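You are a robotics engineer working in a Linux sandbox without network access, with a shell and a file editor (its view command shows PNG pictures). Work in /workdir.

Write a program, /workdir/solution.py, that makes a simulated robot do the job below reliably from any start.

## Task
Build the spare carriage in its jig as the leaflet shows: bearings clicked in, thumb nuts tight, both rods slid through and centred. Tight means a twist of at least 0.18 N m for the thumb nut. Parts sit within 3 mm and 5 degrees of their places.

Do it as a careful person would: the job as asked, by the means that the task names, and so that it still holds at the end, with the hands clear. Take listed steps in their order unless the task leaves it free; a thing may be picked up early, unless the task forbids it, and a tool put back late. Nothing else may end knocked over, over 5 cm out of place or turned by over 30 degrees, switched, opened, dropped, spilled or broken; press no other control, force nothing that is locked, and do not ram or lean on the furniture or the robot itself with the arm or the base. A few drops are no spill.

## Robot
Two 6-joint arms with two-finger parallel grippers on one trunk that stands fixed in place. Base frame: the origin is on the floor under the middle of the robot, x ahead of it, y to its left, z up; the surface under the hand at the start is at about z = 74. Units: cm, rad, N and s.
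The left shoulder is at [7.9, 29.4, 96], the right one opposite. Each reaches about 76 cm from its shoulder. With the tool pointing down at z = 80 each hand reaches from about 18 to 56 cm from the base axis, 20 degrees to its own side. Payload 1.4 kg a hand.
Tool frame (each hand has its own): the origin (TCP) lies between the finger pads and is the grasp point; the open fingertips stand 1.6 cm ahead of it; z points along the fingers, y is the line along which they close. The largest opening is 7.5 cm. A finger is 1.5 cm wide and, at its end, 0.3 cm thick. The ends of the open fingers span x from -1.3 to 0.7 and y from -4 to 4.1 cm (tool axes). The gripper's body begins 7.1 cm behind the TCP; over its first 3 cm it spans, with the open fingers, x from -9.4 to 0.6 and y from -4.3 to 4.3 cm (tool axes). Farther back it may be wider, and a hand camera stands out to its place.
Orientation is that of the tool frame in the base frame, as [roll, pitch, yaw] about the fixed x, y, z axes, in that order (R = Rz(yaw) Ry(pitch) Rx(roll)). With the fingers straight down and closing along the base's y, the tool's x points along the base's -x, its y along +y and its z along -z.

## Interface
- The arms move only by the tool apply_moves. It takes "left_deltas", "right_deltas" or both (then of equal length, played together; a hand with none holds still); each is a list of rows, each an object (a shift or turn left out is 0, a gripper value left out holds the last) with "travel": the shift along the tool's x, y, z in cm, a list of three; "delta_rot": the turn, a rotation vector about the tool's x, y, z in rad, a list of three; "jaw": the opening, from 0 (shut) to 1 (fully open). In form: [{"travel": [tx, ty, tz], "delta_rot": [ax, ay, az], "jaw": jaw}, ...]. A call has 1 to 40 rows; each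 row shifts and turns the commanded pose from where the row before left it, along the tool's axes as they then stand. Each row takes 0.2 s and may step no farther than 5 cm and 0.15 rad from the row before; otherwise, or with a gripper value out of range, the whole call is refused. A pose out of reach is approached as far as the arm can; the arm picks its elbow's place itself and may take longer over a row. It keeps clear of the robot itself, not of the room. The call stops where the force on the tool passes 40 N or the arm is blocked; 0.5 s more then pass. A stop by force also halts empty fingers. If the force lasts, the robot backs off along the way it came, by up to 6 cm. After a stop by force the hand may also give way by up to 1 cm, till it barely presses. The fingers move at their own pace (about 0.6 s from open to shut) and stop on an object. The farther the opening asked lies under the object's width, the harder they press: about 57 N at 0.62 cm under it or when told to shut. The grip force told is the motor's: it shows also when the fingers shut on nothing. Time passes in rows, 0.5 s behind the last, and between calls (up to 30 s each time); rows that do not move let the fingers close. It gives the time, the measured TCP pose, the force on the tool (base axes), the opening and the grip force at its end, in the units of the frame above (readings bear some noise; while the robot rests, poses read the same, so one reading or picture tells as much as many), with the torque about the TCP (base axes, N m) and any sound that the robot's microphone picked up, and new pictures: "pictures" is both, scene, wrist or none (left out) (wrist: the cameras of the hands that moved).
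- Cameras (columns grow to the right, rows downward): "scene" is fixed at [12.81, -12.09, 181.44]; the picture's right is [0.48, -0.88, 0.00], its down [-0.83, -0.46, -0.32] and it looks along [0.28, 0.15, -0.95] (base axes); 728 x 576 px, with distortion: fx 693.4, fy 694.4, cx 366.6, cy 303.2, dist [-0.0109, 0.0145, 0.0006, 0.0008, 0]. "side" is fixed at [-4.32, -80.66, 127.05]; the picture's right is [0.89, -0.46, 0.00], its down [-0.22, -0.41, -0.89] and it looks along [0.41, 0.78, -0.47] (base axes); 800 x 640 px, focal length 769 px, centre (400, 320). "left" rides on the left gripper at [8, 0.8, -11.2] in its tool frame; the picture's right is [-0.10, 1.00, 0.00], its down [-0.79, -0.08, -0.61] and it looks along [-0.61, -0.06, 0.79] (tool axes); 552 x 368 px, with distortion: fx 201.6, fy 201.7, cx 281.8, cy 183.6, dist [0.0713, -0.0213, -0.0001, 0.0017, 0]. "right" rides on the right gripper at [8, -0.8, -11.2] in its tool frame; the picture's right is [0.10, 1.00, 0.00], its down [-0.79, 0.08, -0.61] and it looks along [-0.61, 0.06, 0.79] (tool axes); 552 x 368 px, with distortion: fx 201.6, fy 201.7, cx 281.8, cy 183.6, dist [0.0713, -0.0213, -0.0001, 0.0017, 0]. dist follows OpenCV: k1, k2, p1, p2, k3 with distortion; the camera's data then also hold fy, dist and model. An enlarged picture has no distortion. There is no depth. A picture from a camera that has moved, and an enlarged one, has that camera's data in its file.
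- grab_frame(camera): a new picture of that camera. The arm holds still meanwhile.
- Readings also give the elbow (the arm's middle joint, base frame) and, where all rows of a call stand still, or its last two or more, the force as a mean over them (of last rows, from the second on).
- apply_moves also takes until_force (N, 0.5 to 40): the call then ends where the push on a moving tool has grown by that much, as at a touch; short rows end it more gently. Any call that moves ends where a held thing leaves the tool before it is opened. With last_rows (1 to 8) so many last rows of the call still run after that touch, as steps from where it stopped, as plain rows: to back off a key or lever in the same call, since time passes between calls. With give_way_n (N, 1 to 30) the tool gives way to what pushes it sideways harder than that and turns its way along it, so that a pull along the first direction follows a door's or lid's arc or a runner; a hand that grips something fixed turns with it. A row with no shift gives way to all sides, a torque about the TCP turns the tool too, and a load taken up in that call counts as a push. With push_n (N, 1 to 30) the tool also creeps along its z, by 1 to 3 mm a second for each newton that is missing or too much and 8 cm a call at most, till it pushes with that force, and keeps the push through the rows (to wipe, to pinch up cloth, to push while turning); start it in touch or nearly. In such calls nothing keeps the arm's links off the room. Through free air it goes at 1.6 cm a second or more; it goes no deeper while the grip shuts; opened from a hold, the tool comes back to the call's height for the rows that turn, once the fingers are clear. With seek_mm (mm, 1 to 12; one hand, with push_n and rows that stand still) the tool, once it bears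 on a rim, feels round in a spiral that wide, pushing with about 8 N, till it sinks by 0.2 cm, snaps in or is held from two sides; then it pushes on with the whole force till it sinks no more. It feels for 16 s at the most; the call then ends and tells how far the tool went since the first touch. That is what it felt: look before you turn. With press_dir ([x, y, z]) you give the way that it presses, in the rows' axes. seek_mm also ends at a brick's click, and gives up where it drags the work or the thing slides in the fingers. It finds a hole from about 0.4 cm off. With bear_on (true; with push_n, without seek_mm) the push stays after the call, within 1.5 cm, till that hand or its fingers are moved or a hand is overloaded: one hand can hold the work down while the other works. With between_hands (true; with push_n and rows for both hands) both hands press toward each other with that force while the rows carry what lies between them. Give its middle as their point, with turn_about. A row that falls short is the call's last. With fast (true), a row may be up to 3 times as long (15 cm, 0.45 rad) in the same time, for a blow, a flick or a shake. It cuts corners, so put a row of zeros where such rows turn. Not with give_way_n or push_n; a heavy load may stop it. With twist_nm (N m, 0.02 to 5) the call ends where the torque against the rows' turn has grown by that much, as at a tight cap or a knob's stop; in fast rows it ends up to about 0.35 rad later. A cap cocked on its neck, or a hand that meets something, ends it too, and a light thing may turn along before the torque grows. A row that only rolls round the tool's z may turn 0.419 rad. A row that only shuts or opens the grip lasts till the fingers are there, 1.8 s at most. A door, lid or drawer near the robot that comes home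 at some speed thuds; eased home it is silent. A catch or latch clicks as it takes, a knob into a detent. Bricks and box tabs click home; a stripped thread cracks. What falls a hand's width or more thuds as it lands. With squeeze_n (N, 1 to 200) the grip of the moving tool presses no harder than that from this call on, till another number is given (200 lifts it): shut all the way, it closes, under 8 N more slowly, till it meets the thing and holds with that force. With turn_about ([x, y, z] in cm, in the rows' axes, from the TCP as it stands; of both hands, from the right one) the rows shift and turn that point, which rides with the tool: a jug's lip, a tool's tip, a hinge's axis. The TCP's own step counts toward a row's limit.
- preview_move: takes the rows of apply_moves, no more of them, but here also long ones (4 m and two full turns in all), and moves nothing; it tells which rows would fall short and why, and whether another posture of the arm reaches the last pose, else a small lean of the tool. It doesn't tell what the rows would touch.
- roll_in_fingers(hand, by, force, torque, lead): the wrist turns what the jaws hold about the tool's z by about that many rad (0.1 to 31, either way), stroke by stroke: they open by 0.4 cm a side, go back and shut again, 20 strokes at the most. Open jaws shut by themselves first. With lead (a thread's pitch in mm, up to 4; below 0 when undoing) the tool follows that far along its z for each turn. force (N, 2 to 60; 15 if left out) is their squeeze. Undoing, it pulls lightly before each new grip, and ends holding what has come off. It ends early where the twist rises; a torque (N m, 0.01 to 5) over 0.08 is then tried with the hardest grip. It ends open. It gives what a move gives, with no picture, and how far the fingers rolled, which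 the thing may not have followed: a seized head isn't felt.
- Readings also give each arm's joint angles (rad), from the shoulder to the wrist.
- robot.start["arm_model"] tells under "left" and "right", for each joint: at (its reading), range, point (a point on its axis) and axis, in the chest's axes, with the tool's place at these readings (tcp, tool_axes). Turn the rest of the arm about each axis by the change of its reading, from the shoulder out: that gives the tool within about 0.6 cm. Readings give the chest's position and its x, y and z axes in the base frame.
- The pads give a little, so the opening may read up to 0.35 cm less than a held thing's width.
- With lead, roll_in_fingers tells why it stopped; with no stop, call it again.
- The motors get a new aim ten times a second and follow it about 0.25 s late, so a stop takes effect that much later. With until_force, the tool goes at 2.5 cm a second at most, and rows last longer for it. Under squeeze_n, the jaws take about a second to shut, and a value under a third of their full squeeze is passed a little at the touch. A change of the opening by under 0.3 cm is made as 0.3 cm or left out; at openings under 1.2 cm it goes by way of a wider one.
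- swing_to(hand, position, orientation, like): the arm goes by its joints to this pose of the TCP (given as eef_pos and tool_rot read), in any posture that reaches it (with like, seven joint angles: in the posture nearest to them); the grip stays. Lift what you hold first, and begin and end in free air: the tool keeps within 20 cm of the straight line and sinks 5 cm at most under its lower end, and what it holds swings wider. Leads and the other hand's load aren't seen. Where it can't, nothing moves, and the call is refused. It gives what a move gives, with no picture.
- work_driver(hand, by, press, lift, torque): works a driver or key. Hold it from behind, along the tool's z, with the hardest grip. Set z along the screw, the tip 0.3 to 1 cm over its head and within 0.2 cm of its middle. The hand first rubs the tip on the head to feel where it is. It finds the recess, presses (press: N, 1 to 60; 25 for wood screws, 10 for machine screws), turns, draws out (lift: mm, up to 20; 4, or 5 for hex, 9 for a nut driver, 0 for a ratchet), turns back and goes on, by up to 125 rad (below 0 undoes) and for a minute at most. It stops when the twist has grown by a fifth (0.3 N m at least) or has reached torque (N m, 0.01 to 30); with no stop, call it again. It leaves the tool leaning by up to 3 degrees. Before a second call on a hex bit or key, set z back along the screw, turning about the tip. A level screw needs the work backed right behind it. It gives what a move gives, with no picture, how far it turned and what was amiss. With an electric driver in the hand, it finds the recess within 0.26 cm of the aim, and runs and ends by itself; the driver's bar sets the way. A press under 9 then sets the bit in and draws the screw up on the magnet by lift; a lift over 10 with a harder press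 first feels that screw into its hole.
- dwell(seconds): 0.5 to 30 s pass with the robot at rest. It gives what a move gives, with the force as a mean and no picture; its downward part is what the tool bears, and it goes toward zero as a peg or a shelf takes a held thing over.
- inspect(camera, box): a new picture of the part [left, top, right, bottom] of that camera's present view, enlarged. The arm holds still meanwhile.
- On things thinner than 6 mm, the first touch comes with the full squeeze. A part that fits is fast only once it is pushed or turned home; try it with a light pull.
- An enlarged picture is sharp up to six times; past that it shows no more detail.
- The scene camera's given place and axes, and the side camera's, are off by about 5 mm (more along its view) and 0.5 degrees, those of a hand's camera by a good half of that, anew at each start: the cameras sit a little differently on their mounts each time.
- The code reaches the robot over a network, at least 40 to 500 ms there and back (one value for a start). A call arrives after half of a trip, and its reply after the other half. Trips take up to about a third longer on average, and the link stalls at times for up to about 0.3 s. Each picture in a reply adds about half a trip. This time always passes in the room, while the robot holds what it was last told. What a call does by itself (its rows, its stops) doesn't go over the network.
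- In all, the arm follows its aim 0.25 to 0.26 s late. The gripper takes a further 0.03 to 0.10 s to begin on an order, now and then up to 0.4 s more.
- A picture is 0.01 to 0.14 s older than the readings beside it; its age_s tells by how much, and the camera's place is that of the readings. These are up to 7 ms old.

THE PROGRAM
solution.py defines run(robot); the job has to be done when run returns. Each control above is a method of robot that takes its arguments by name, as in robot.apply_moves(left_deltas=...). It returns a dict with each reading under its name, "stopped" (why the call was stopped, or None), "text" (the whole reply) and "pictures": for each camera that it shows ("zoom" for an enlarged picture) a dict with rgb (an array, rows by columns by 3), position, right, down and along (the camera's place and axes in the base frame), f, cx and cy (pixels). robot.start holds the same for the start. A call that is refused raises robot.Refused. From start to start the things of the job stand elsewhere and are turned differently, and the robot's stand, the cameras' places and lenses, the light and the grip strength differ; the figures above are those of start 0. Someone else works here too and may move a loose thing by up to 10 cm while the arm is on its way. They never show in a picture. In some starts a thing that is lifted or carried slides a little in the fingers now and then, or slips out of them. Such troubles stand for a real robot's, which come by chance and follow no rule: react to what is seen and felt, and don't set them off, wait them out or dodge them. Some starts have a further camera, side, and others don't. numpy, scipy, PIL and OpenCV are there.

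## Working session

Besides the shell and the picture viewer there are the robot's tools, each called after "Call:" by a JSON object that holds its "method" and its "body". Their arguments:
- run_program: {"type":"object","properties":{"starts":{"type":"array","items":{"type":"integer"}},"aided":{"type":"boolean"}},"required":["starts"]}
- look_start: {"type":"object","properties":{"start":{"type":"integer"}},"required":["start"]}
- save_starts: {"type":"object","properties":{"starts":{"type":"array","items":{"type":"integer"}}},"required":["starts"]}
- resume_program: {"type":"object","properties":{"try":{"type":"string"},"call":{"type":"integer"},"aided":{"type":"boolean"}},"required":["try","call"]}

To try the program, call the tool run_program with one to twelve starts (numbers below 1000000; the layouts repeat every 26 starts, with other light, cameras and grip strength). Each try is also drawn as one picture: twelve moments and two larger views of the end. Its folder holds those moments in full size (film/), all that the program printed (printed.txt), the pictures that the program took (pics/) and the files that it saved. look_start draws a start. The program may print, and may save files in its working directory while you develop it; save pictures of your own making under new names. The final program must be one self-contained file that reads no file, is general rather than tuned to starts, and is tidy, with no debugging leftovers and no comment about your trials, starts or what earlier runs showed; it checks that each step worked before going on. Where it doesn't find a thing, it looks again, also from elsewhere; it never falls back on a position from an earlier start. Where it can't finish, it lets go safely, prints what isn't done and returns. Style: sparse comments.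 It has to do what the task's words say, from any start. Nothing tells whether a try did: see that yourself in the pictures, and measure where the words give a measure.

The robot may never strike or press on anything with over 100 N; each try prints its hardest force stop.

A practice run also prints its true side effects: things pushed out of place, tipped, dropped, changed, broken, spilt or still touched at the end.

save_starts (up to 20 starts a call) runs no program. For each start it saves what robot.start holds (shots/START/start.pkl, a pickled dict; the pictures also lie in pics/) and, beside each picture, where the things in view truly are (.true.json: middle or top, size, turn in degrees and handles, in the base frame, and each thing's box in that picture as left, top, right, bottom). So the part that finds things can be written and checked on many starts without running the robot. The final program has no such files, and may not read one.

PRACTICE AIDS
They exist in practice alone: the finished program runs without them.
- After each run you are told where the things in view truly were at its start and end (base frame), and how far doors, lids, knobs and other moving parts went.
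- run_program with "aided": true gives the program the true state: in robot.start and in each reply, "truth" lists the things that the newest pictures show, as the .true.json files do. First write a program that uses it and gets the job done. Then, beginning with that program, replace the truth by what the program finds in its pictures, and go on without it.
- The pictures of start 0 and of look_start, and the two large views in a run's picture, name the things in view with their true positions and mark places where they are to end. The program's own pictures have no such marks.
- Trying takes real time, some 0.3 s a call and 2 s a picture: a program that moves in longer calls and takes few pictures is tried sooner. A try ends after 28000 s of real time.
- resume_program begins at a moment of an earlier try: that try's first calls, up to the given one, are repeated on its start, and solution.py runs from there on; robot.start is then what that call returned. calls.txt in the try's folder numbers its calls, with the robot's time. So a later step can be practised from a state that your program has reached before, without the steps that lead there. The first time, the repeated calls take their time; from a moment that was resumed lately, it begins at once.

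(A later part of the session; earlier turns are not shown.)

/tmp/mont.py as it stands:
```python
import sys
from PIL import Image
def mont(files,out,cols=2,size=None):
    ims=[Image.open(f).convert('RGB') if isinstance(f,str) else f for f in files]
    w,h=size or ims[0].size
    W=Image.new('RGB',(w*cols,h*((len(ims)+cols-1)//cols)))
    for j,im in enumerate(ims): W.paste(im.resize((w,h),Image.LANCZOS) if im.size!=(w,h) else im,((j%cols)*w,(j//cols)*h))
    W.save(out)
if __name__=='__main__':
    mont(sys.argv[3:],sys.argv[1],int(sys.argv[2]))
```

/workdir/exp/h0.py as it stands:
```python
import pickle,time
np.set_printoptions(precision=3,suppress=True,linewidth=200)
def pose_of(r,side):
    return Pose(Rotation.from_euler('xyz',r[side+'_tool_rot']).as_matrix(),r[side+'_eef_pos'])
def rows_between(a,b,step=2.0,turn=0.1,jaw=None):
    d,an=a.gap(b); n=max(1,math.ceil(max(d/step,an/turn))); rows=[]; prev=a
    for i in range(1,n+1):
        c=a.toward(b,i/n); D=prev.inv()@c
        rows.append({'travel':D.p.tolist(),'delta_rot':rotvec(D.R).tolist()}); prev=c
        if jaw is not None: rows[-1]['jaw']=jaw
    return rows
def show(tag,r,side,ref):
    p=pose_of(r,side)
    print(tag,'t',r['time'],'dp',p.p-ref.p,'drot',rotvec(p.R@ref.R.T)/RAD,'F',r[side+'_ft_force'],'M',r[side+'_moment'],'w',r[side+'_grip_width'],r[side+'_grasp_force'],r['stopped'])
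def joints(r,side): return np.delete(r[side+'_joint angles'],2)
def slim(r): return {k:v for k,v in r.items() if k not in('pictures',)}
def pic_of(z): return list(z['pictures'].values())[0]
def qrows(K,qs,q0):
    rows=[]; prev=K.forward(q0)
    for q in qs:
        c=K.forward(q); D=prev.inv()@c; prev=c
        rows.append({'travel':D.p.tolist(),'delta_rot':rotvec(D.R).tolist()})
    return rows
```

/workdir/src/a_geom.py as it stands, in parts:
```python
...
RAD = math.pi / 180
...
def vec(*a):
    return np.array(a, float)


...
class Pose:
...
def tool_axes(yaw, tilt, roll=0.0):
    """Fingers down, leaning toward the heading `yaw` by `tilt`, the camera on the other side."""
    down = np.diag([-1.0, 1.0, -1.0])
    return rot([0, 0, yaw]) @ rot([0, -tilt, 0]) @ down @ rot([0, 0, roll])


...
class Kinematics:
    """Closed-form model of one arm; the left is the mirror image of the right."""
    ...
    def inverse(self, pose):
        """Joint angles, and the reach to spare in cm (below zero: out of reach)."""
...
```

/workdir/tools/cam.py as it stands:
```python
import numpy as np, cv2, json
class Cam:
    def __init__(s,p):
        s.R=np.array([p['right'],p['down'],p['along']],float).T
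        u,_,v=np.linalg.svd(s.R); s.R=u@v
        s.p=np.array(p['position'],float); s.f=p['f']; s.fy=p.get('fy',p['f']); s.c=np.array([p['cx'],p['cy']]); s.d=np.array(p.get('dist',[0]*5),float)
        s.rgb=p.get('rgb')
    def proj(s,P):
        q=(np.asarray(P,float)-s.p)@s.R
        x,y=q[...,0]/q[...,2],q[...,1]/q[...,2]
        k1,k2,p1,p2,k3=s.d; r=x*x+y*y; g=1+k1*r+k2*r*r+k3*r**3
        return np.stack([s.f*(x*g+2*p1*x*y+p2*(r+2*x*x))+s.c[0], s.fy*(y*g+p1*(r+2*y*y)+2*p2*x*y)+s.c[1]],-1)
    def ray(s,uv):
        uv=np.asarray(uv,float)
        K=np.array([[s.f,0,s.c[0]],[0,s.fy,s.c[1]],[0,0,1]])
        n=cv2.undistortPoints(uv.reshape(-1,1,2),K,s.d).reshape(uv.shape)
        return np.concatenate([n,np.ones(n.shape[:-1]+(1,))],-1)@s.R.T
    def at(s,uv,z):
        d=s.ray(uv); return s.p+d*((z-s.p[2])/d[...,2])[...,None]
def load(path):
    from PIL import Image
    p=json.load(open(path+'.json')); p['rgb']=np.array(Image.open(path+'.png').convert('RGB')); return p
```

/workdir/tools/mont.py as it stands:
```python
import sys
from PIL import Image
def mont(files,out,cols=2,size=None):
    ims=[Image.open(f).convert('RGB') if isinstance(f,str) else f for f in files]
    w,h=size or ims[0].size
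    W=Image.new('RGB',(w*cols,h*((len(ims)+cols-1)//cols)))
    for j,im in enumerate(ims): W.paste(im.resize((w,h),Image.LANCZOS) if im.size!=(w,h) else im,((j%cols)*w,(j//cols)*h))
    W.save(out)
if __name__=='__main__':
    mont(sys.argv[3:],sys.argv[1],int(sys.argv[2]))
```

Call:
{"method": "run_program", "body": {"starts": [2,18]}}

```text
start 2: the program ran to its end; ended at 94 s after 98 calls; force stops 0; side effects: none; picture: runs/006_start2/film.png
truly, at the start (base frame, cm): belt idler middle [48.4, -0.5, 74.7], turned 151.0 degrees; belt idler middle [42.0, 11.4, 75.5], turned -88.0 degrees; belt idler middle [36.9, -10.3, 74.7], turned -161.0 degrees; belt idler middle [39.1, -1.4, 74.7], turned -166.0 degrees; spacer middle [73.5, 3.1, 75.0], turned 63.0 degrees; spacer middle [33.3, -10.3, 75.0], turned -7.0 degrees; guide rod middle [41.8, -39.0, 76.0], turned -94.0 degrees; guide rod middle [46.1, -39.3, 76.0], turned -94.0 degrees; cover plate middle [33.3, 6.5, 75.6], turned -92.0 degrees; linear bearing middle [33.6, -6.0, 74.7], turned -89.0 degrees; linear bearing middle [33.3, 15.8, 74.7], turned 68.0 degrees; linear bearing middle [60.1, 1.8, 74.7], turned -55.0 degrees; linear bearing middle [37.5, -22.4, 74.7], turned 73.0 degrees; thumb nut middle [61.0, 15.0, 74.6], turned 5.0 degrees; thumb nut middle [46.3, 12.6, 75.4], turned 126.0 degrees; carriage base middle [48.2, -15.0, 77.8], turned -90.0 degrees
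truly, at the end (base frame, cm): belt idler middle [48.4, -0.5, 74.7], turned 151.0 degrees; belt idler middle [42.0, 11.4, 75.5], turned -88.0 degrees; belt idler middle [36.9, -10.3, 74.7], turned -161.0 degrees; belt idler middle [39.1, -1.4, 74.7], turned -166.0 degrees; spacer middle [73.5, 3.1, 75.0], turned 63.0 degrees; spacer middle [33.3, -10.3, 75.0], turned -7.0 degrees; guide rod middle [41.8, -39.0, 76.0], turned -94.0 degrees; guide rod middle [46.1, -39.3, 76.0], turned -94.0 degrees; cover plate middle [33.3, 6.5, 75.6], turned -92.0 degrees; linear bearing middle [33.6, -6.0, 74.7], turned -89.0 degrees; linear bearing middle [33.3, 15.8, 74.7], turned 68.0 degrees; linear bearing middle [60.1, 1.8, 74.7], turned -55.0 degrees; linear bearing middle [37.5, -22.4, 74.7], turned 73.0 degrees; thumb nut middle [61.0, 15.0, 74.6], turned 5.0 degrees; thumb nut middle [46.3, 12.6, 75.4], turned 126.0 degrees; carriage base middle [48.2, -15.0, 77.8], turned -90.0 degrees

start 18: the program ran to its end; ended at 116 s after 98 calls; force stops 0; side effects: none; picture: runs/006_start18/film.png
truly, at the start (base frame, cm): belt idler middle [64.5, 21.7, 74.8], turned 89.0 degrees; belt idler middle [67.6, 25.1, 74.7], turned 173.0 degrees; belt idler middle [57.8, 4.1, 74.7], turned 24.0 degrees; belt idler middle [37.3, -9.2, 74.7], turned -40.0 degrees; spacer middle [52.6, 1.3, 75.0], turned 95.0 degrees; spacer middle [32.3, -11.0, 75.0], turned -108.0 degrees; guide rod middle [46.9, -33.9, 76.0], turned -92.0 degrees; guide rod middle [51.3, -34.1, 76.0], turned -92.0 degrees; cover plate middle [42.1, 9.0, 75.6], turned -89.0 degrees; linear bearing middle [58.9, 18.9, 75.5], turned -126.0 degrees; linear bearing middle [33.2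, 17.3, 74.7], turned 147.0 degrees; linear bearing middle [44.9, 22.2, 74.7], turned 107.0 degrees; linear bearing middle [48.6, 1.6, 74.7], turned -100.0 degrees; thumb nut middle [38.7, -1.5, 74.6], turned -54.0 degrees; thumb nut middle [33.9, 21.9, 74.6], turned -127.0 degrees; carriage base middle [53.2, -10.0, 77.8], turned -90.0 degrees
truly, at the end (base frame, cm): belt idler middle [64.5, 21.7, 74.8], turned 89.0 degrees; belt idler middle [67.6, 25.1, 74.7], turned 173.0 degrees; belt idler middle [57.8, 4.1, 74.7], turned 24.0 degrees; belt idler middle [37.3, -9.2, 74.7], turned -40.0 degrees; spacer middle [52.6, 1.3, 75.0], turned 95.0 degrees; spacer middle [32.3, -11.0, 75.0], turned -108.0 degrees; guide rod middle [46.9, -33.9, 76.0], turned -92.0 degrees; guide rod middle [51.3, -34.1, 76.0], turned -92.0 degrees; cover plate middle [42.1, 9.0, 75.6], turned -89.0 degrees; linear bearing middle [58.9, 18.9, 75.5], turned -126.0 degrees; linear bearing middle [33.2, 17.3, 74.7], turned 147.0 degrees; linear bearing middle [44.9, 22.2, 74.7], turned 107.0 degrees; linear bearing middle [48.6, 1.6, 74.7], turned -100.0 degrees; thumb nut middle [38.7, -1.5, 74.6], turned -54.0 degrees; thumb nut middle [33.9, 21.9, 74.6], turned -127.0 degrees; carriage base middle [53.2, -10.0, 77.8], turned -90.0 degrees
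```

```bash
cd /workdir; ls -ld --time-style=full-iso runs/*; cat > /tmp/t.py <<'E'
exec(open('src/a_geom.py').read()); exec(open('exp/h0.py').read())
import glob
np.set_printoptions(precision=0,suppress=True,linewidth=200,formatter={'float':lambda x:'%4.0f'%x})
L=[pickle.load(open(f,'rb')) for f in sorted(glob.glob('runs/*/log.pkl'))[-2:]]
K=Kinematics('right',[6,-30,96]); q0=K.inverse(Pose(tool_axes(20*RAD,25*RAD),[48.2,-15,84]))[0]
for a,b in zip(*L):
    if a[0]=='preview': print(a[2]); continue
    q=q0 if a[1] is None else a[1]
    print(a[0][:3],a[2]['time'],(q-q0)*1000,(joints(a[2],'right')-(q0 if a[0]=='ramp' else q))*1000,(joints(b[2],'right')-(q0 if a[0]=='ramp' else q))*1000)
E
python3 /tmp/t.py
```

```text
drwxr-xr-x 4 agent agent 4096 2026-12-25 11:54:29.422165900 +0000 runs/003_start2
drwxr-xr-x 4 agent agent 4096 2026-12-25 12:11:03.514202233 +0000 runs/005_start2
drwxr-xr-x 4 agent agent 4096 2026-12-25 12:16:13.174213551 +0000 runs/006_start18
drwxr-xr-x 4 agent agent 4096 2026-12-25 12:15:53.970212849 +0000 runs/006_start2
swi 1.2 [   0    0    0    0    0    0] [  -1   -7   -5   75   -8   49] [  -1   -6   -5   77  -10   24]
ram 2.4 [   3   -5    5    8    5    5] [   1   -9   -5   21   -8   16] [   1   -6   -5   21  -10   14]
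ram 4.1 [   6  -10   10   15   10   10] [   1   -9   -3   21   -7   16] [   3   -7    4   21   -3   16]
ram 5.7 [   9  -15   15   23   15   15] [   3   -9   -1   23    2   17] [   3   -7    4   21   -1   16]
ram 7.4 [  12  -20   20   30   20   20] [   3   -9    7   23    2   17] [   3   -7    4   21    2   16]
ram 9.0 [  15  -25   25   38   25   25] [   5   -9   11   23    4   17] [   6   -7    9   21   13   17]
ram 10.7 [  18  -30   30   45   30   30] [  12  -11   20   23   20   17] [  10   -7   16   28   18   17]
ram 12.3 [  21  -35   35   52   35   35] [  13  -11   27   25   20   17] [  12   -9   23   32   20   17]
ram 14.0 [  24  -40   40   60   40   40] [  17  -11   34   30   28   24] [  13   -9   25   40   25   28]
ram 15.6 [  21  -35   35   52   35   35] [  17  -11   34   32   26   24] [  15   -9   27   40   26   26]
ram 17.3 [  18  -30   30   45   30   30] [  15  -11   34   32   26   24] [  15   -9   27   40   26   26]
ram 18.9 [  15  -25   25   37   25   25] [  12  -11   34   32   25   24] [  13   -9   27   40   26   26]
ram 20.6 [  12  -20   20   30   20   20] [  12  -11   32   32   25   24] [  12   -9   27   40   25   26]
ram 22.2 [   9  -15   15   22   15   15] [  12  -11   32   32   25   23] [  10   -9   27   35   25   26]
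ram 23.9 [   6  -10   10   15   10   10] [  12  -11   30   30   23   23] [   8   -9   27   28   21   23]
ram 25.5 [   3   -5    5    7    5    5] [   8  -11   27   28   18   19] [   8   -7   25   28   18   19]
ram 27.1 [   0    0    0   -0    0   -0] [   5  -11   23   21   11   12] [   8   -7   21   14   18   14]
ram 28.8 [  -3    5   -5   -8   -5   -5] [   3   -9   14    7   11    7] [   6   -7   20    9   13    7]
ram 30.4 [  -6   10  -10  -15  -10  -10] [   1   -9   13    7    6    0] [   5   -7   14    2    9    7]
ram 32.1 [  -9   15  -15  -23  -15  -15] [  -2   -9   11   -7    4    0] [   1   -6    9   -7    2   -2]
ram 33.8 [ -12   20  -20  -30  -20  -20] [  -8   -6    6  -12   -7   -7] [  -2   -2   -5  -10   -5   -2]
ram 35.4 [ -15   25  -25  -38  -25  -25] [  -9   -2    2  -21  -10  -12] [  -6    5   -8  -12  -10   -9]
ram 37.0 [ -18   30  -30  -45  -30  -30] [ -11    1   -3  -26  -14  -17] [  -6    7  -10  -24  -10  -17]
ram 38.7 [ -21   35  -35  -53  -35  -35] [ -13    7   -7  -33  -17  -23] [ -15    8  -15  -35  -21  -19]
ram 40.4 [ -24   40  -40  -60  -40  -40] [ -15   15  -17  -38  -22  -28] [ -15   15  -19  -36  -22  -26]
ram 42.0 [ -21   35  -35  -53  -35  -35] [ -15   13  -17  -40  -22  -28] [ -15   15  -19  -36  -24  -26]
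ram 43.6 [ -18   30  -30  -45  -30  -30] [ -15   13  -17  -38  -22  -26] [ -15   15  -19  -36  -22  -26]
ram 45.3 [ -15   25  -25  -38  -25  -25] [ -13   13  -17  -38  -21  -26] [ -15   15  -19  -36  -21  -26]
ram 47.0 [ -12   20  -20  -30  -20  -20] [ -15   13  -17  -38  -21  -26] [ -13   15  -19  -36  -22  -26]
ram 48.6 [  -9   15  -15  -23  -15  -15] [ -13   13  -17  -38  -21  -26] [  -9   15  -19  -36  -21  -24]
ram 50.2 [  -6   10  -10  -15  -10  -10] [  -9   13  -17  -31  -19  -26] [  -9   13  -19  -33  -19  -23]
ram 51.9 [  -3    5   -5   -8   -5   -5] [  -9   13  -15  -28  -17  -21] [  -9   13  -19  -29  -19  -19]
ram 53.5 [   0    0    0   -0    0   -0] [  -8   12   -8  -24  -14  -16] [  -8   13  -14  -17  -14  -16]
ram 55.2 [   3   -5    5    7    5    5] [  -6   12   -5  -17  -10   -9] [  -8   13   -7   -7  -12   -9]
ram 56.8 [   6  -10   10   15   10   10] [  -1   12   -1   -5   -5   -5] [  -8   12   -1   -5  -10   -7]
ram 58.5 [   9  -15   15   22   15   15] [   3   10    7   -0   -0    4] [  -1   12    2    7   -0    0]
ram 60.1 [  12  -20   20   30   20   20] [   3    7   18    2    4    4] [   1   10   11    9    4    2]
dit 64.0 [   3   -6  -11  -12    8   10] [  -0   14   15    3    1   -1] [  -2   16   15    4   -1    0]
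dit 70.2 [   3    6    1   10    8  -12] [  -2    5    5    0   -2   -4] [   0    5   10   -5    1   -2]
dit 74.1 [   9  -11    6   -8    9    1] [  -4   19   -2    8   -2   -6] [  -3   19    3    8   -0   -4]
dit 80.3 [  -5   -2  -11   -9    4    4] [   1    9    4    1    3   -1] [   1   10    6    1    2    1]
dit 84.2 [   3   -3   12   12    4    4] [   0   10  -13   -5    4    1] [  -2   11   -8   -3    2    2]
dit 90.4 [   5   -3   -9    5    1   -5] [   1   10    6    0    1    2] [   2    8    9   -6    3    3]
dit 94.3 [  -0    9   10   -3    2   -4] [   5   -2    2    2    2    2] [   3   -2    0    0    4    2]
dit 100.5 [   2   -4   -3    9   -7    3] [   1    9   -3    1    3   -1] [   3    4   11   -6    1   -1]
dit 104.4 [ -10    8    7   -6    9  -11] [   4   -1   -0    5   -3    4] [   8   -7   -0    3   -3    8]
dit 110.6 [  -4   -8   -1    7   -6  -11] [   2   11    7   -5    1    1] [   3    8    7   -5    3    2]
swi 112.1 [  -2   -7  -10    2   -5    4] [   0   12   16   -0   -1  -13] [   1    7   16   -0    1  -11]
swi 113.1 [  -7   11   -3   -9    3   10] [   3   -6    9   11   -6  -15] [   3  -10    7   11   -6  -13]
swi 114.1 [  -1   11   -0   -2    3   12] [   0   -6    6    4   -4  -14] [  -1  -10    4    4   -6  -12]
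swi 115.1 [  11   -1    6   -0    1    7] [ -10    6   -0   -0   -4   -9] [ -10    1   -0    2   -4   -7]
{'stopped': None, 'text': "right hand would fall short: row 1 (row 1: the arm can't take that pose from this posture; short by 86.8 cm and 0.0 rad; no clear posture reaches the last pose from here)", 'right hand would fall short': "row 1 (row 1: the arm can't take that pose from this posture; short by 86.8 cm and 0.0 rad; no clear posture reaches the last pose from here)"}
```

```bash
cd /workdir; cat > exp/e3.py <<'E'
def run(robot):
    side='right'; K=Kinematics(side,[6,-30,96])
    log=[]
    def swing(T,side='right'):
        robot.swing_to(hand=side,position=T.p.tolist(),orientation=Rotation.from_matrix(T.R).as_euler('xyz').tolist())
        return robot.apply_moves(**{side+'_deltas':[{'travel':[0,0,0]}]*3},pictures='wrist')
    def zoom(cam,p,P,k,tag):
        R=np.array([p['right'],p['down'],p['along']]); q=R@(np.array(P)-p['position']); u=p['f']*q[0]/q[2]+p['cx']; v=p['f']*q[1]/q[2]+p['cy']
        h,w=p['rgb'].shape[:2]; a=w/k/2; b=h/k/2
        u=min(max(u,a),w-a); v=min(max(v,b),h-b)
        z=robot.inspect(camera=cam,box=[int(u-a),int(v-b),int(u+a),int(v+b)]); log.append((tag,cam,pic_of(z)))
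    J=vec(48.2,-15,76.3)
    pics=robot.start['pictures']
    for cam in ('scene','side'):
        zoom(cam,pics[cam],J,5 if cam=='scene' else 4.5,'jig')
        zoom(cam,pics[cam],[44,-39,75],4,'rods')
        zoom(cam,pics[cam],[33.3,6.5,75],6,'cover')
    for yaw,t,p in [(0,-10,[45,-15,81.5]),(90,25,[48.2,-15,82]),(0,45,[50,-15,81.5])]:
        r=swing(Pose(tool_axes(yaw*RAD,t*RAD),p)); p=r['pictures'][side]
        zoom(side,p,J,1.6,'jig')
        zoom(side,p,J+[-4,-3.7,.5],4,'clip')
        zoom(side,p,J+[0,-3,1.5],4,'stud')
    r=swing(Pose(tool_axes(0,20*RAD),[38,-9,80])); p=r['pictures'][side]
    zoom(side,p,[33.6,-6,74.7],5,'bearing'); zoom(side,p,[36.9,-10.3,74.7],5,'idler'); zoom(side,p,[33.3,-10.3,75],5,'spacer')
    r=swing(Pose(tool_axes(0,10*RAD),[46,12,80]),'left'); p=r['pictures']['left']
    zoom('left',p,[46.3,12.6,75.4],5,'nut'); zoom('left',p,[42,11.4,75.5],5,'idler');  zoom('left',p,[44,11.4,75.5],1.5,'board')
    pickle.dump(log,open('log.pkl','wb'))
E
cat src/a_geom.py exp/h0.py exp/e3.py > solution.py
```

```text
(no output)
```

Call:
{"method": "run_program", "body": {"starts": [28,54]}}

```text
start 28: the program ran to its end; ended at 20 s after 31 calls; force stops 0; side effects: pc base was pushed out of place; pc base is still touched; picture: runs/007_start28/film.png
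truly, at the start (base frame, cm): belt idler middle [48.4, -0.5, 74.7], turned 151.0 degrees; belt idler middle [42.0, 11.4, 75.5], turned -88.0 degrees; belt idler middle [36.9, -10.3, 74.7], turned -161.0 degrees; belt idler middle [39.1, -1.4, 74.7], turned -166.0 degrees; spacer middle [73.5, 3.1, 75.0], turned 63.0 degrees; spacer middle [33.3, -10.3, 75.0], turned -7.0 degrees; guide rod middle [41.8, -39.0, 76.0], turned -94.0 degrees; guide rod middle [46.1, -39.3, 76.0], turned -94.0 degrees; cover plate middle [33.3, 6.5, 75.6], turned -92.0 degrees; linear bearing middle [33.6, -6.0, 74.7], turned -89.0 degrees; linear bearing middle [33.3, 15.8, 74.7], turned 68.0 degrees; linear bearing middle [60.1, 1.8, 74.7], turned -55.0 degrees; linear bearing middle [37.5, -22.4, 74.7], turned 73.0 degrees; thumb nut middle [61.0, 15.0, 74.6], turned 5.0 degrees; thumb nut middle [46.3, 12.6, 75.4], turned 126.0 degrees; rod rest middle [43.9, -39.2, 75.0], turned -94.0 degrees
truly, at the end (base frame, cm): belt idler middle [48.4, -0.5, 74.7], turned 151.0 degrees; belt idler middle [42.0, 11.4, 75.5], turned -88.0 degrees; belt idler middle [36.9, -10.3, 74.7], turned -161.0 degrees; belt idler middle [39.1, -1.4, 74.7], turned -166.0 degrees; spacer middle [73.5, 3.1, 75.0], turned 63.0 degrees; spacer middle [33.3, -10.3, 75.0], turned -7.0 degrees; guide rod middle [41.8, -39.0, 76.0], turned -94.0 degrees; guide rod middle [46.1, -39.3, 76.0], turned -94.0 degrees; cover plate middle [33.3, 6.5, 75.6], turned -92.0 degrees; linear bearing middle [33.6, -6.0, 74.7], turned -89.0 degrees; linear bearing middle [33.3, 15.8, 74.7], turned 68.0 degrees; linear bearing middle [60.1, 1.8, 74.7], turned -55.0 degrees; linear bearing middle [37.5, -22.4, 74.7],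 turned 73.0 degrees; thumb nut middle [61.0, 15.0, 74.6], turned 5.0 degrees; thumb nut middle [46.3, 12.6, 75.4], turned 126.0 degrees; carriage base middle [41.1, -13.9, 79.9], turned -92.0 degrees

start 54: the program ran to its end; ended at 16 s after 31 calls; force stops 0; side effects: pc base was pushed out of place; pc base is still touched; picture: runs/007_start54/film.png
truly, at the start (base frame, cm): belt idler middle [48.4, -0.5, 74.7], turned 151.0 degrees; belt idler middle [42.0, 11.4, 75.5], turned -88.0 degrees; belt idler middle [36.9, -10.3, 74.7], turned -161.0 degrees; belt idler middle [39.1, -1.4, 74.7], turned -166.0 degrees; spacer middle [73.5, 3.1, 75.0], turned 63.0 degrees; spacer middle [33.3, -10.3, 75.0], turned -7.0 degrees; guide rod middle [41.8, -39.0, 76.0], turned -94.0 degrees; guide rod middle [46.1, -39.3, 76.0], turned -94.0 degrees; cover plate middle [33.3, 6.5, 75.6], turned -92.0 degrees; linear bearing middle [33.6, -6.0, 74.7], turned -89.0 degrees; linear bearing middle [33.3, 15.8, 74.7], turned 68.0 degrees; linear bearing middle [60.1, 1.8, 74.7], turned -55.0 degrees; linear bearing middle [37.5, -22.4, 74.7], turned 73.0 degrees; thumb nut middle [61.0, 15.0, 74.6], turned 5.0 degrees; thumb nut middle [46.3, 12.6, 75.4], turned 126.0 degrees; rod rest middle [43.9, -39.2, 75.0], turned -94.0 degrees
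truly, at the end (base frame, cm): belt idler middle [48.4, -0.5, 74.7], turned 151.0 degrees; belt idler middle [42.0, 11.4, 75.5], turned -88.0 degrees; belt idler middle [36.9, -10.3, 74.7], turned -161.0 degrees; belt idler middle [39.1, -1.4, 74.7], turned -166.0 degrees; spacer middle [73.5, 3.1, 75.0], turned 63.0 degrees; spacer middle [33.3, -10.3, 75.0], turned -7.0 degrees; guide rod middle [41.8, -39.0, 76.0], turned -94.0 degrees; guide rod middle [46.1, -39.3, 76.0], turned -94.0 degrees; cover plate middle [33.3, 6.5, 75.6], turned -92.0 degrees; linear bearing middle [33.6, -6.0, 74.7], turned -89.0 degrees; linear bearing middle [33.3, 15.8, 74.7], turned 68.0 degrees; linear bearing middle [60.1, 1.8, 74.7], turned -55.0 degrees; linear bearing middle [37.5, -22.4, 74.7], turned 73.0 degrees; thumb nut middle [61.0, 15.0, 74.6], turned 5.0 degrees; thumb nut middle [44.5, 6.8, 75.4], turned 121.0 degrees; carriage base middle [40.6, -13.9, 79.8], turned -92.0 degrees
```

```bash
cd /workdir; ls runs; cat > /tmp/t.py <<'E'
import pickle,glob,sys
sys.path.insert(0,'tools')
from mont import mont
from PIL import Image
L=pickle.load(open(glob.glob('runs/*_start28/log.pkl')[-1],'rb'))
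mont([Image.fromarray(l[2]['rgb']) for l in L[6:]],'/tmp/a.png',3)
L2=pickle.load(open(glob.glob('runs/*_start54/log.pkl')[-1],'rb'))
mont([Image.fromarray(l[2]['rgb']) for l in [L[0],L[3],L[4],L2[0],L2[1],L2[5]]],'/tmp/b.png',3,(650,514))
E
python3 /tmp/t.py
```

```text
003_start2
005_start2
006_start18
006_start2
007_start28
007_start54
```

View /tmp/a.png

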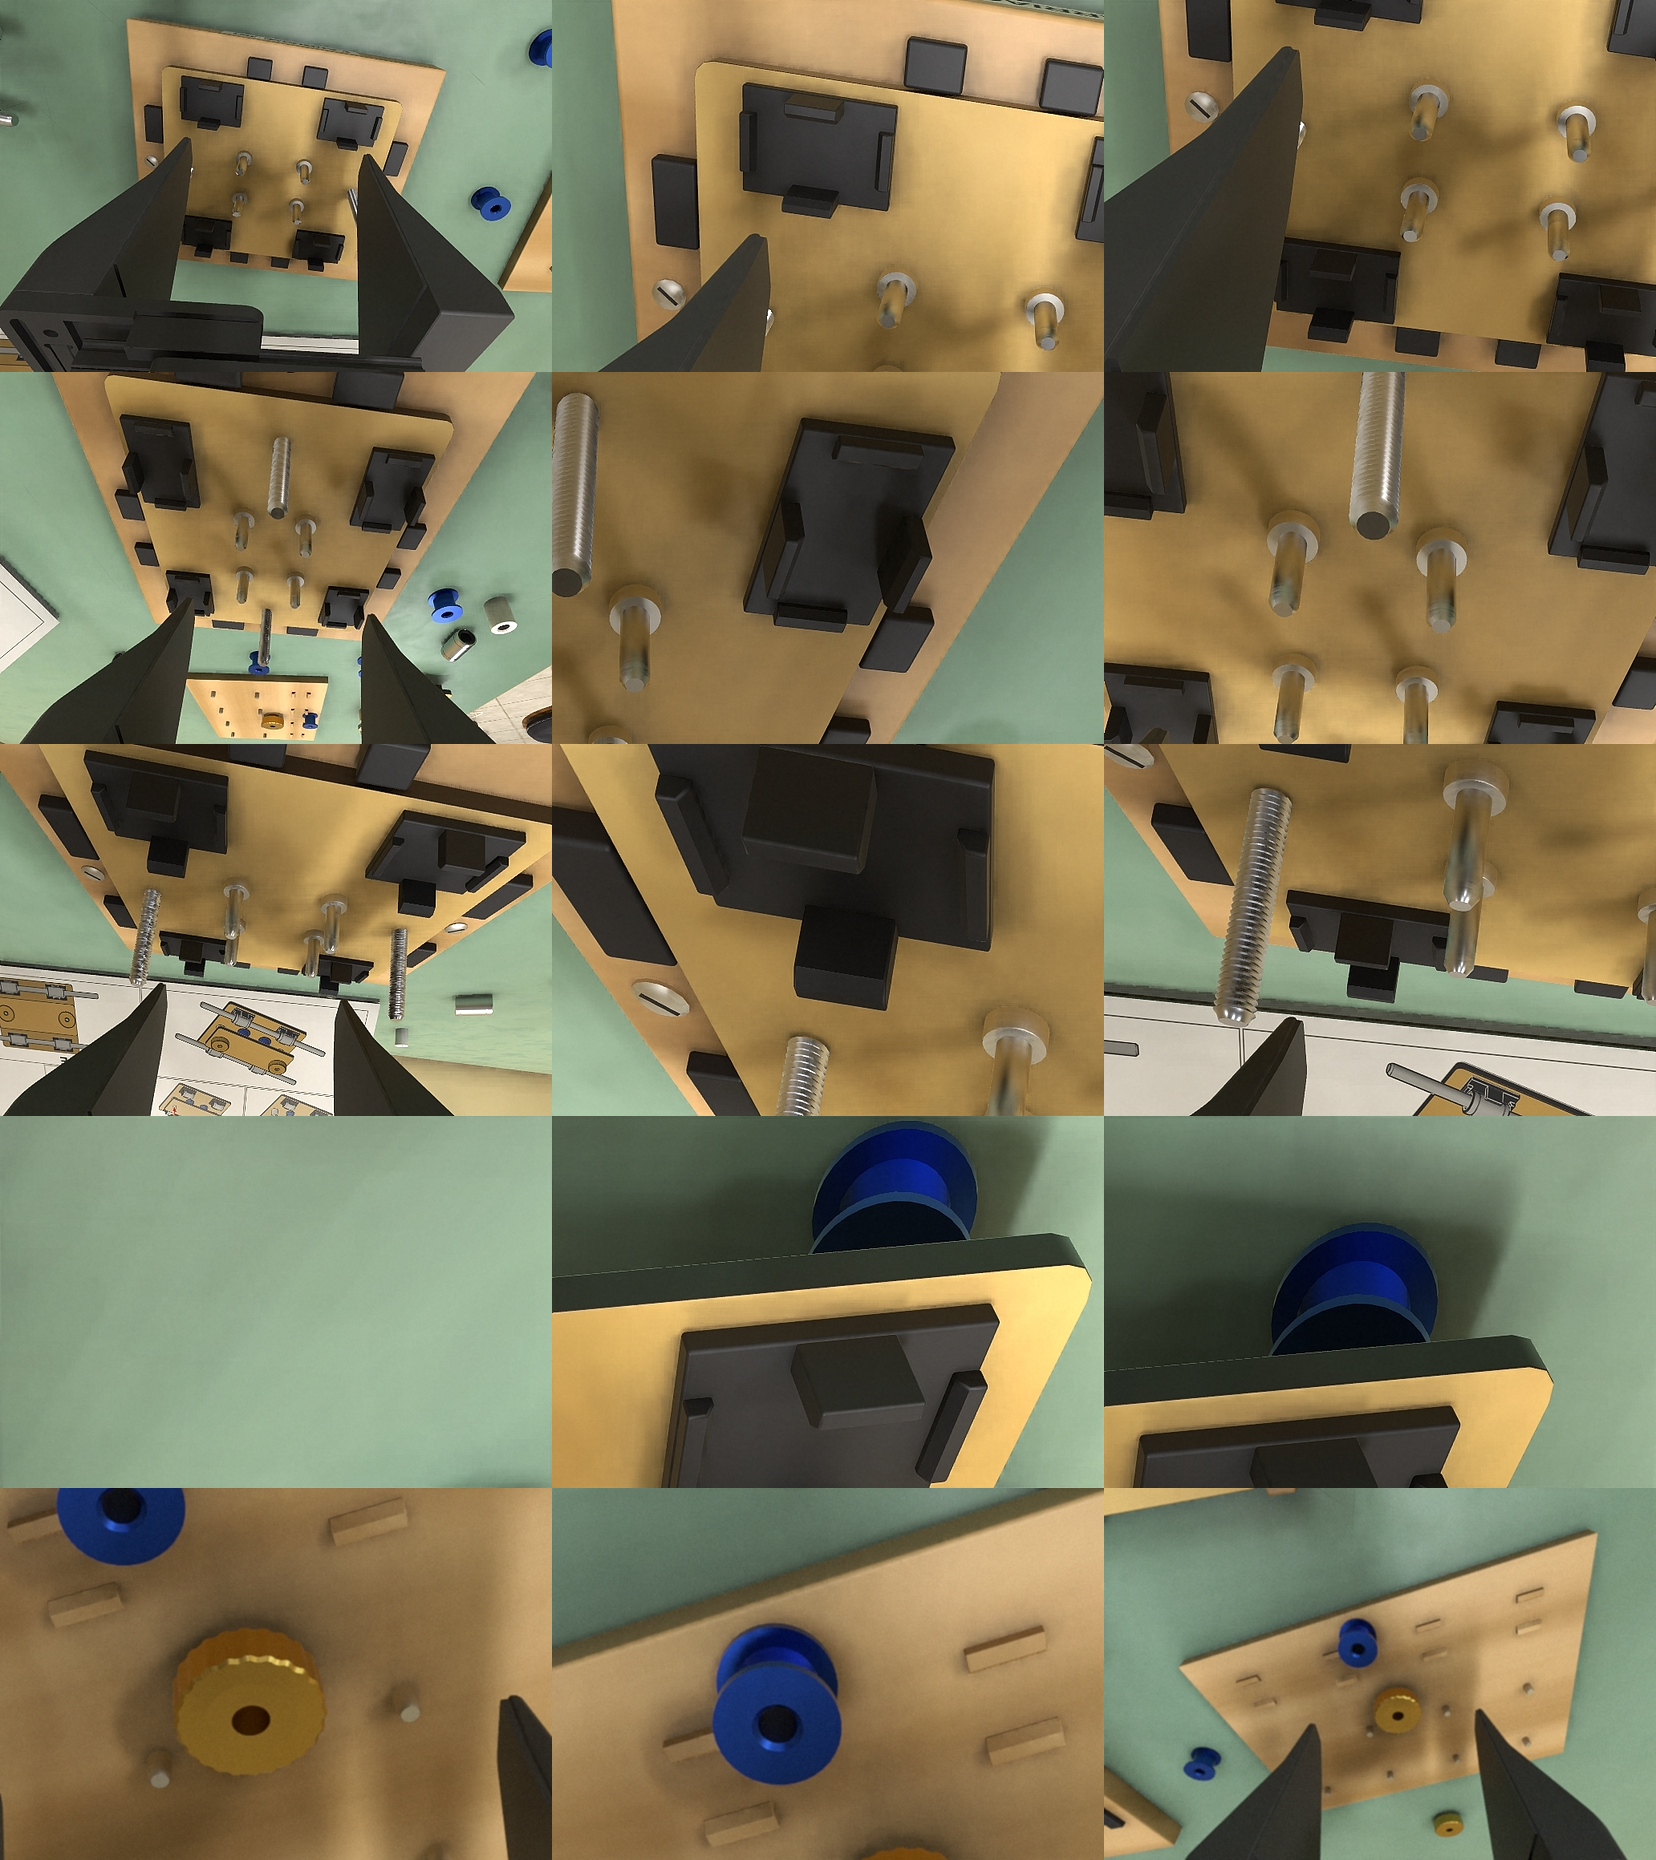

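View /tmp/b.png

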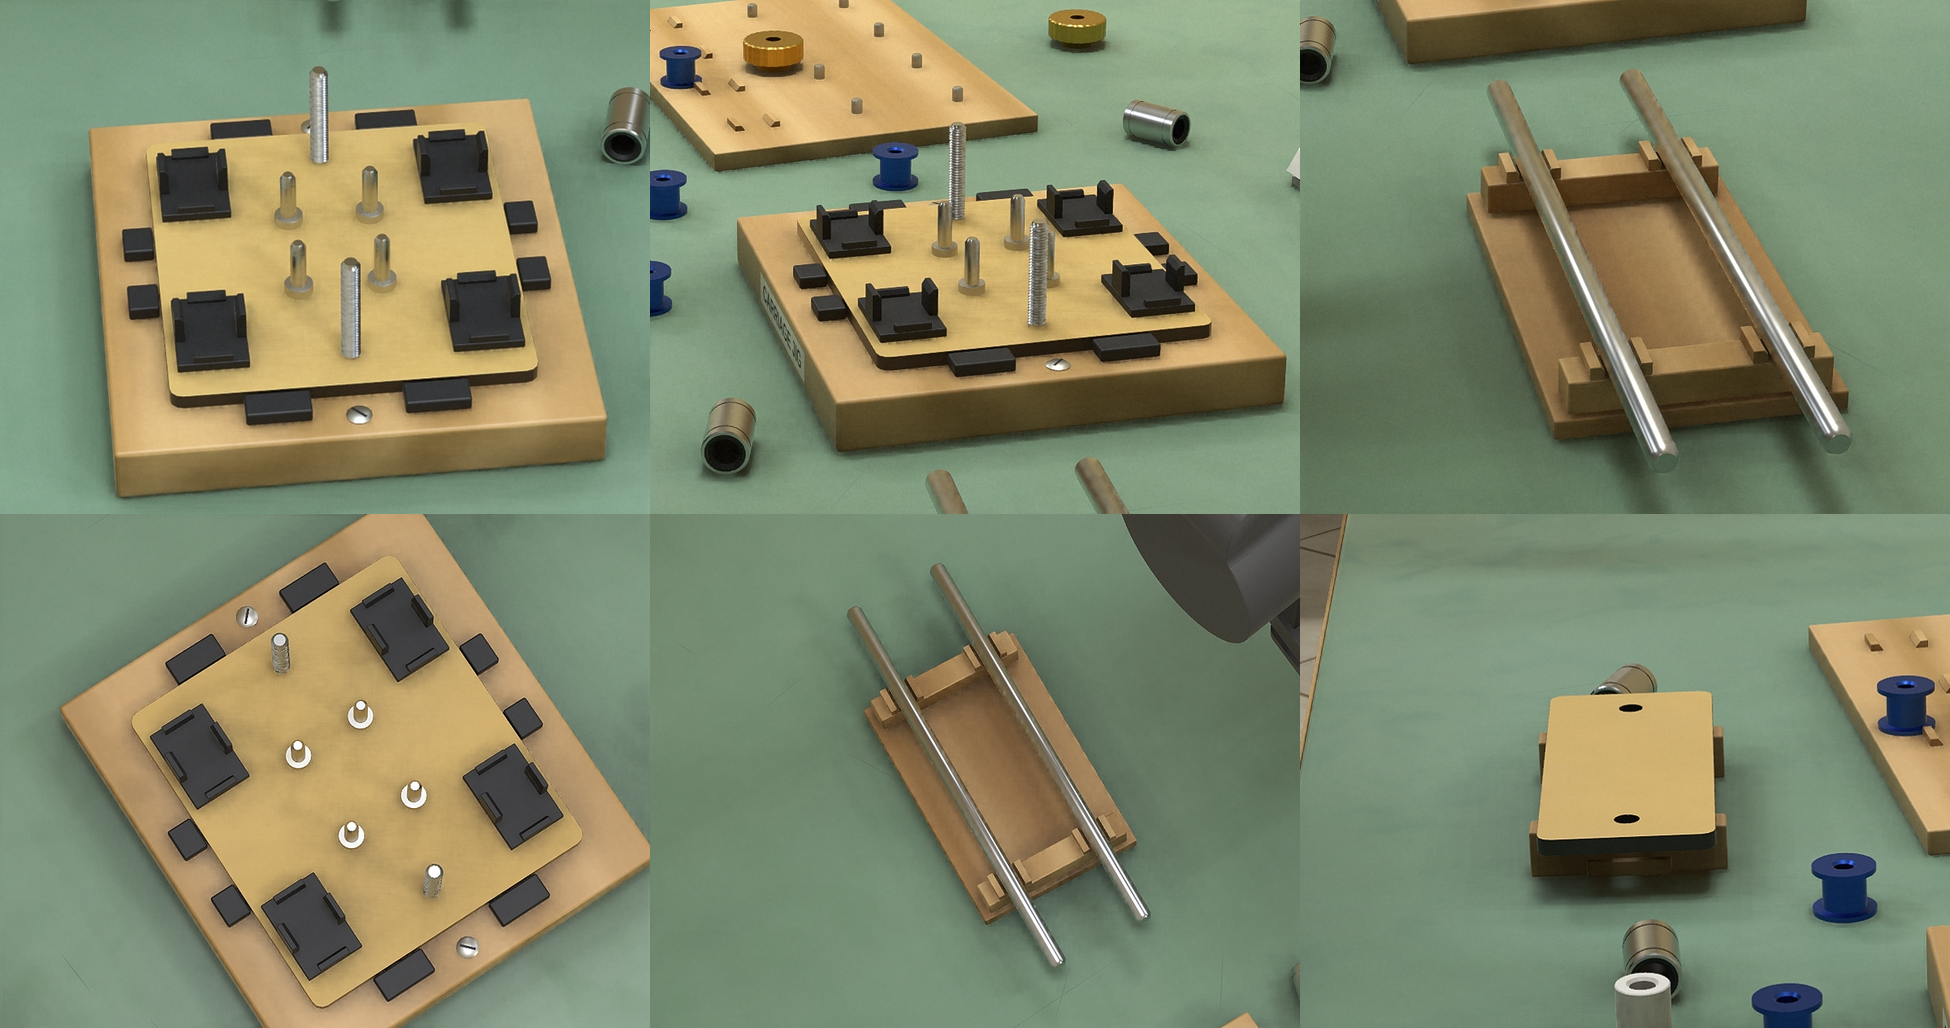

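```bash
cd /workdir; cat > /tmp/t.py <<'E'
import pickle,glob,sys,numpy as np,cv2
sys.path.insert(0,'tools')
from cam import Cam
from PIL import Image
L=pickle.load(open(glob.glob('runs/*_start54/log.pkl')[-1],'rb'))
c=Cam(L[0][2]); print(c.p,c.R[:,2])
k=728/650
pts=np.array([[133,716],[393,551],[585,838],[319,1010]],float)-[0,514]
P=c.at(pts*k,76.3); print(P, P.mean(0))
ctr=P.mean(0)
S=70
xs=np.arange(8,-8,-1/S); ys=np.arange(9,-9,-1/S)
X,Y=np.meshgrid(xs,ys,indexing='ij')
uv=c.proj(np.stack([X+ctr[0],Y+ctr[1],X*0+76.3],-1)).astype(np.float32)
im=cv2.remap(c.rgb,uv[...,0],uv[...,1],cv2.INTER_CUBIC)
im=(255*(im/255.)**0.7).astype(np.uint8)
for v in range(-8,9):
    cv2.line(im,(0,int((8-v)*S)),(2000,int((8-v)*S)),(255,0,0),1); cv2.line(im,(int((9-v)*S),0),(int((9-v)*S),2000),(255,0,0),1)
Image.fromarray(im).save('/tmp/a.png')
E
python3 /tmp/t.py
```

```text
[ 60.9    4.04 182.2 ] [-0.11572172 -0.17842155 -0.9771255 ]
[[ 52.81270653 -20.4760617   76.3       ]
 [ 41.7946157  -20.543649    76.3       ]
 [ 41.88363636  -8.15992502  76.3       ]
 [ 52.98776021  -8.14413271  76.3       ]] [ 47.3696797  -14.33094211  76.3       ]
```

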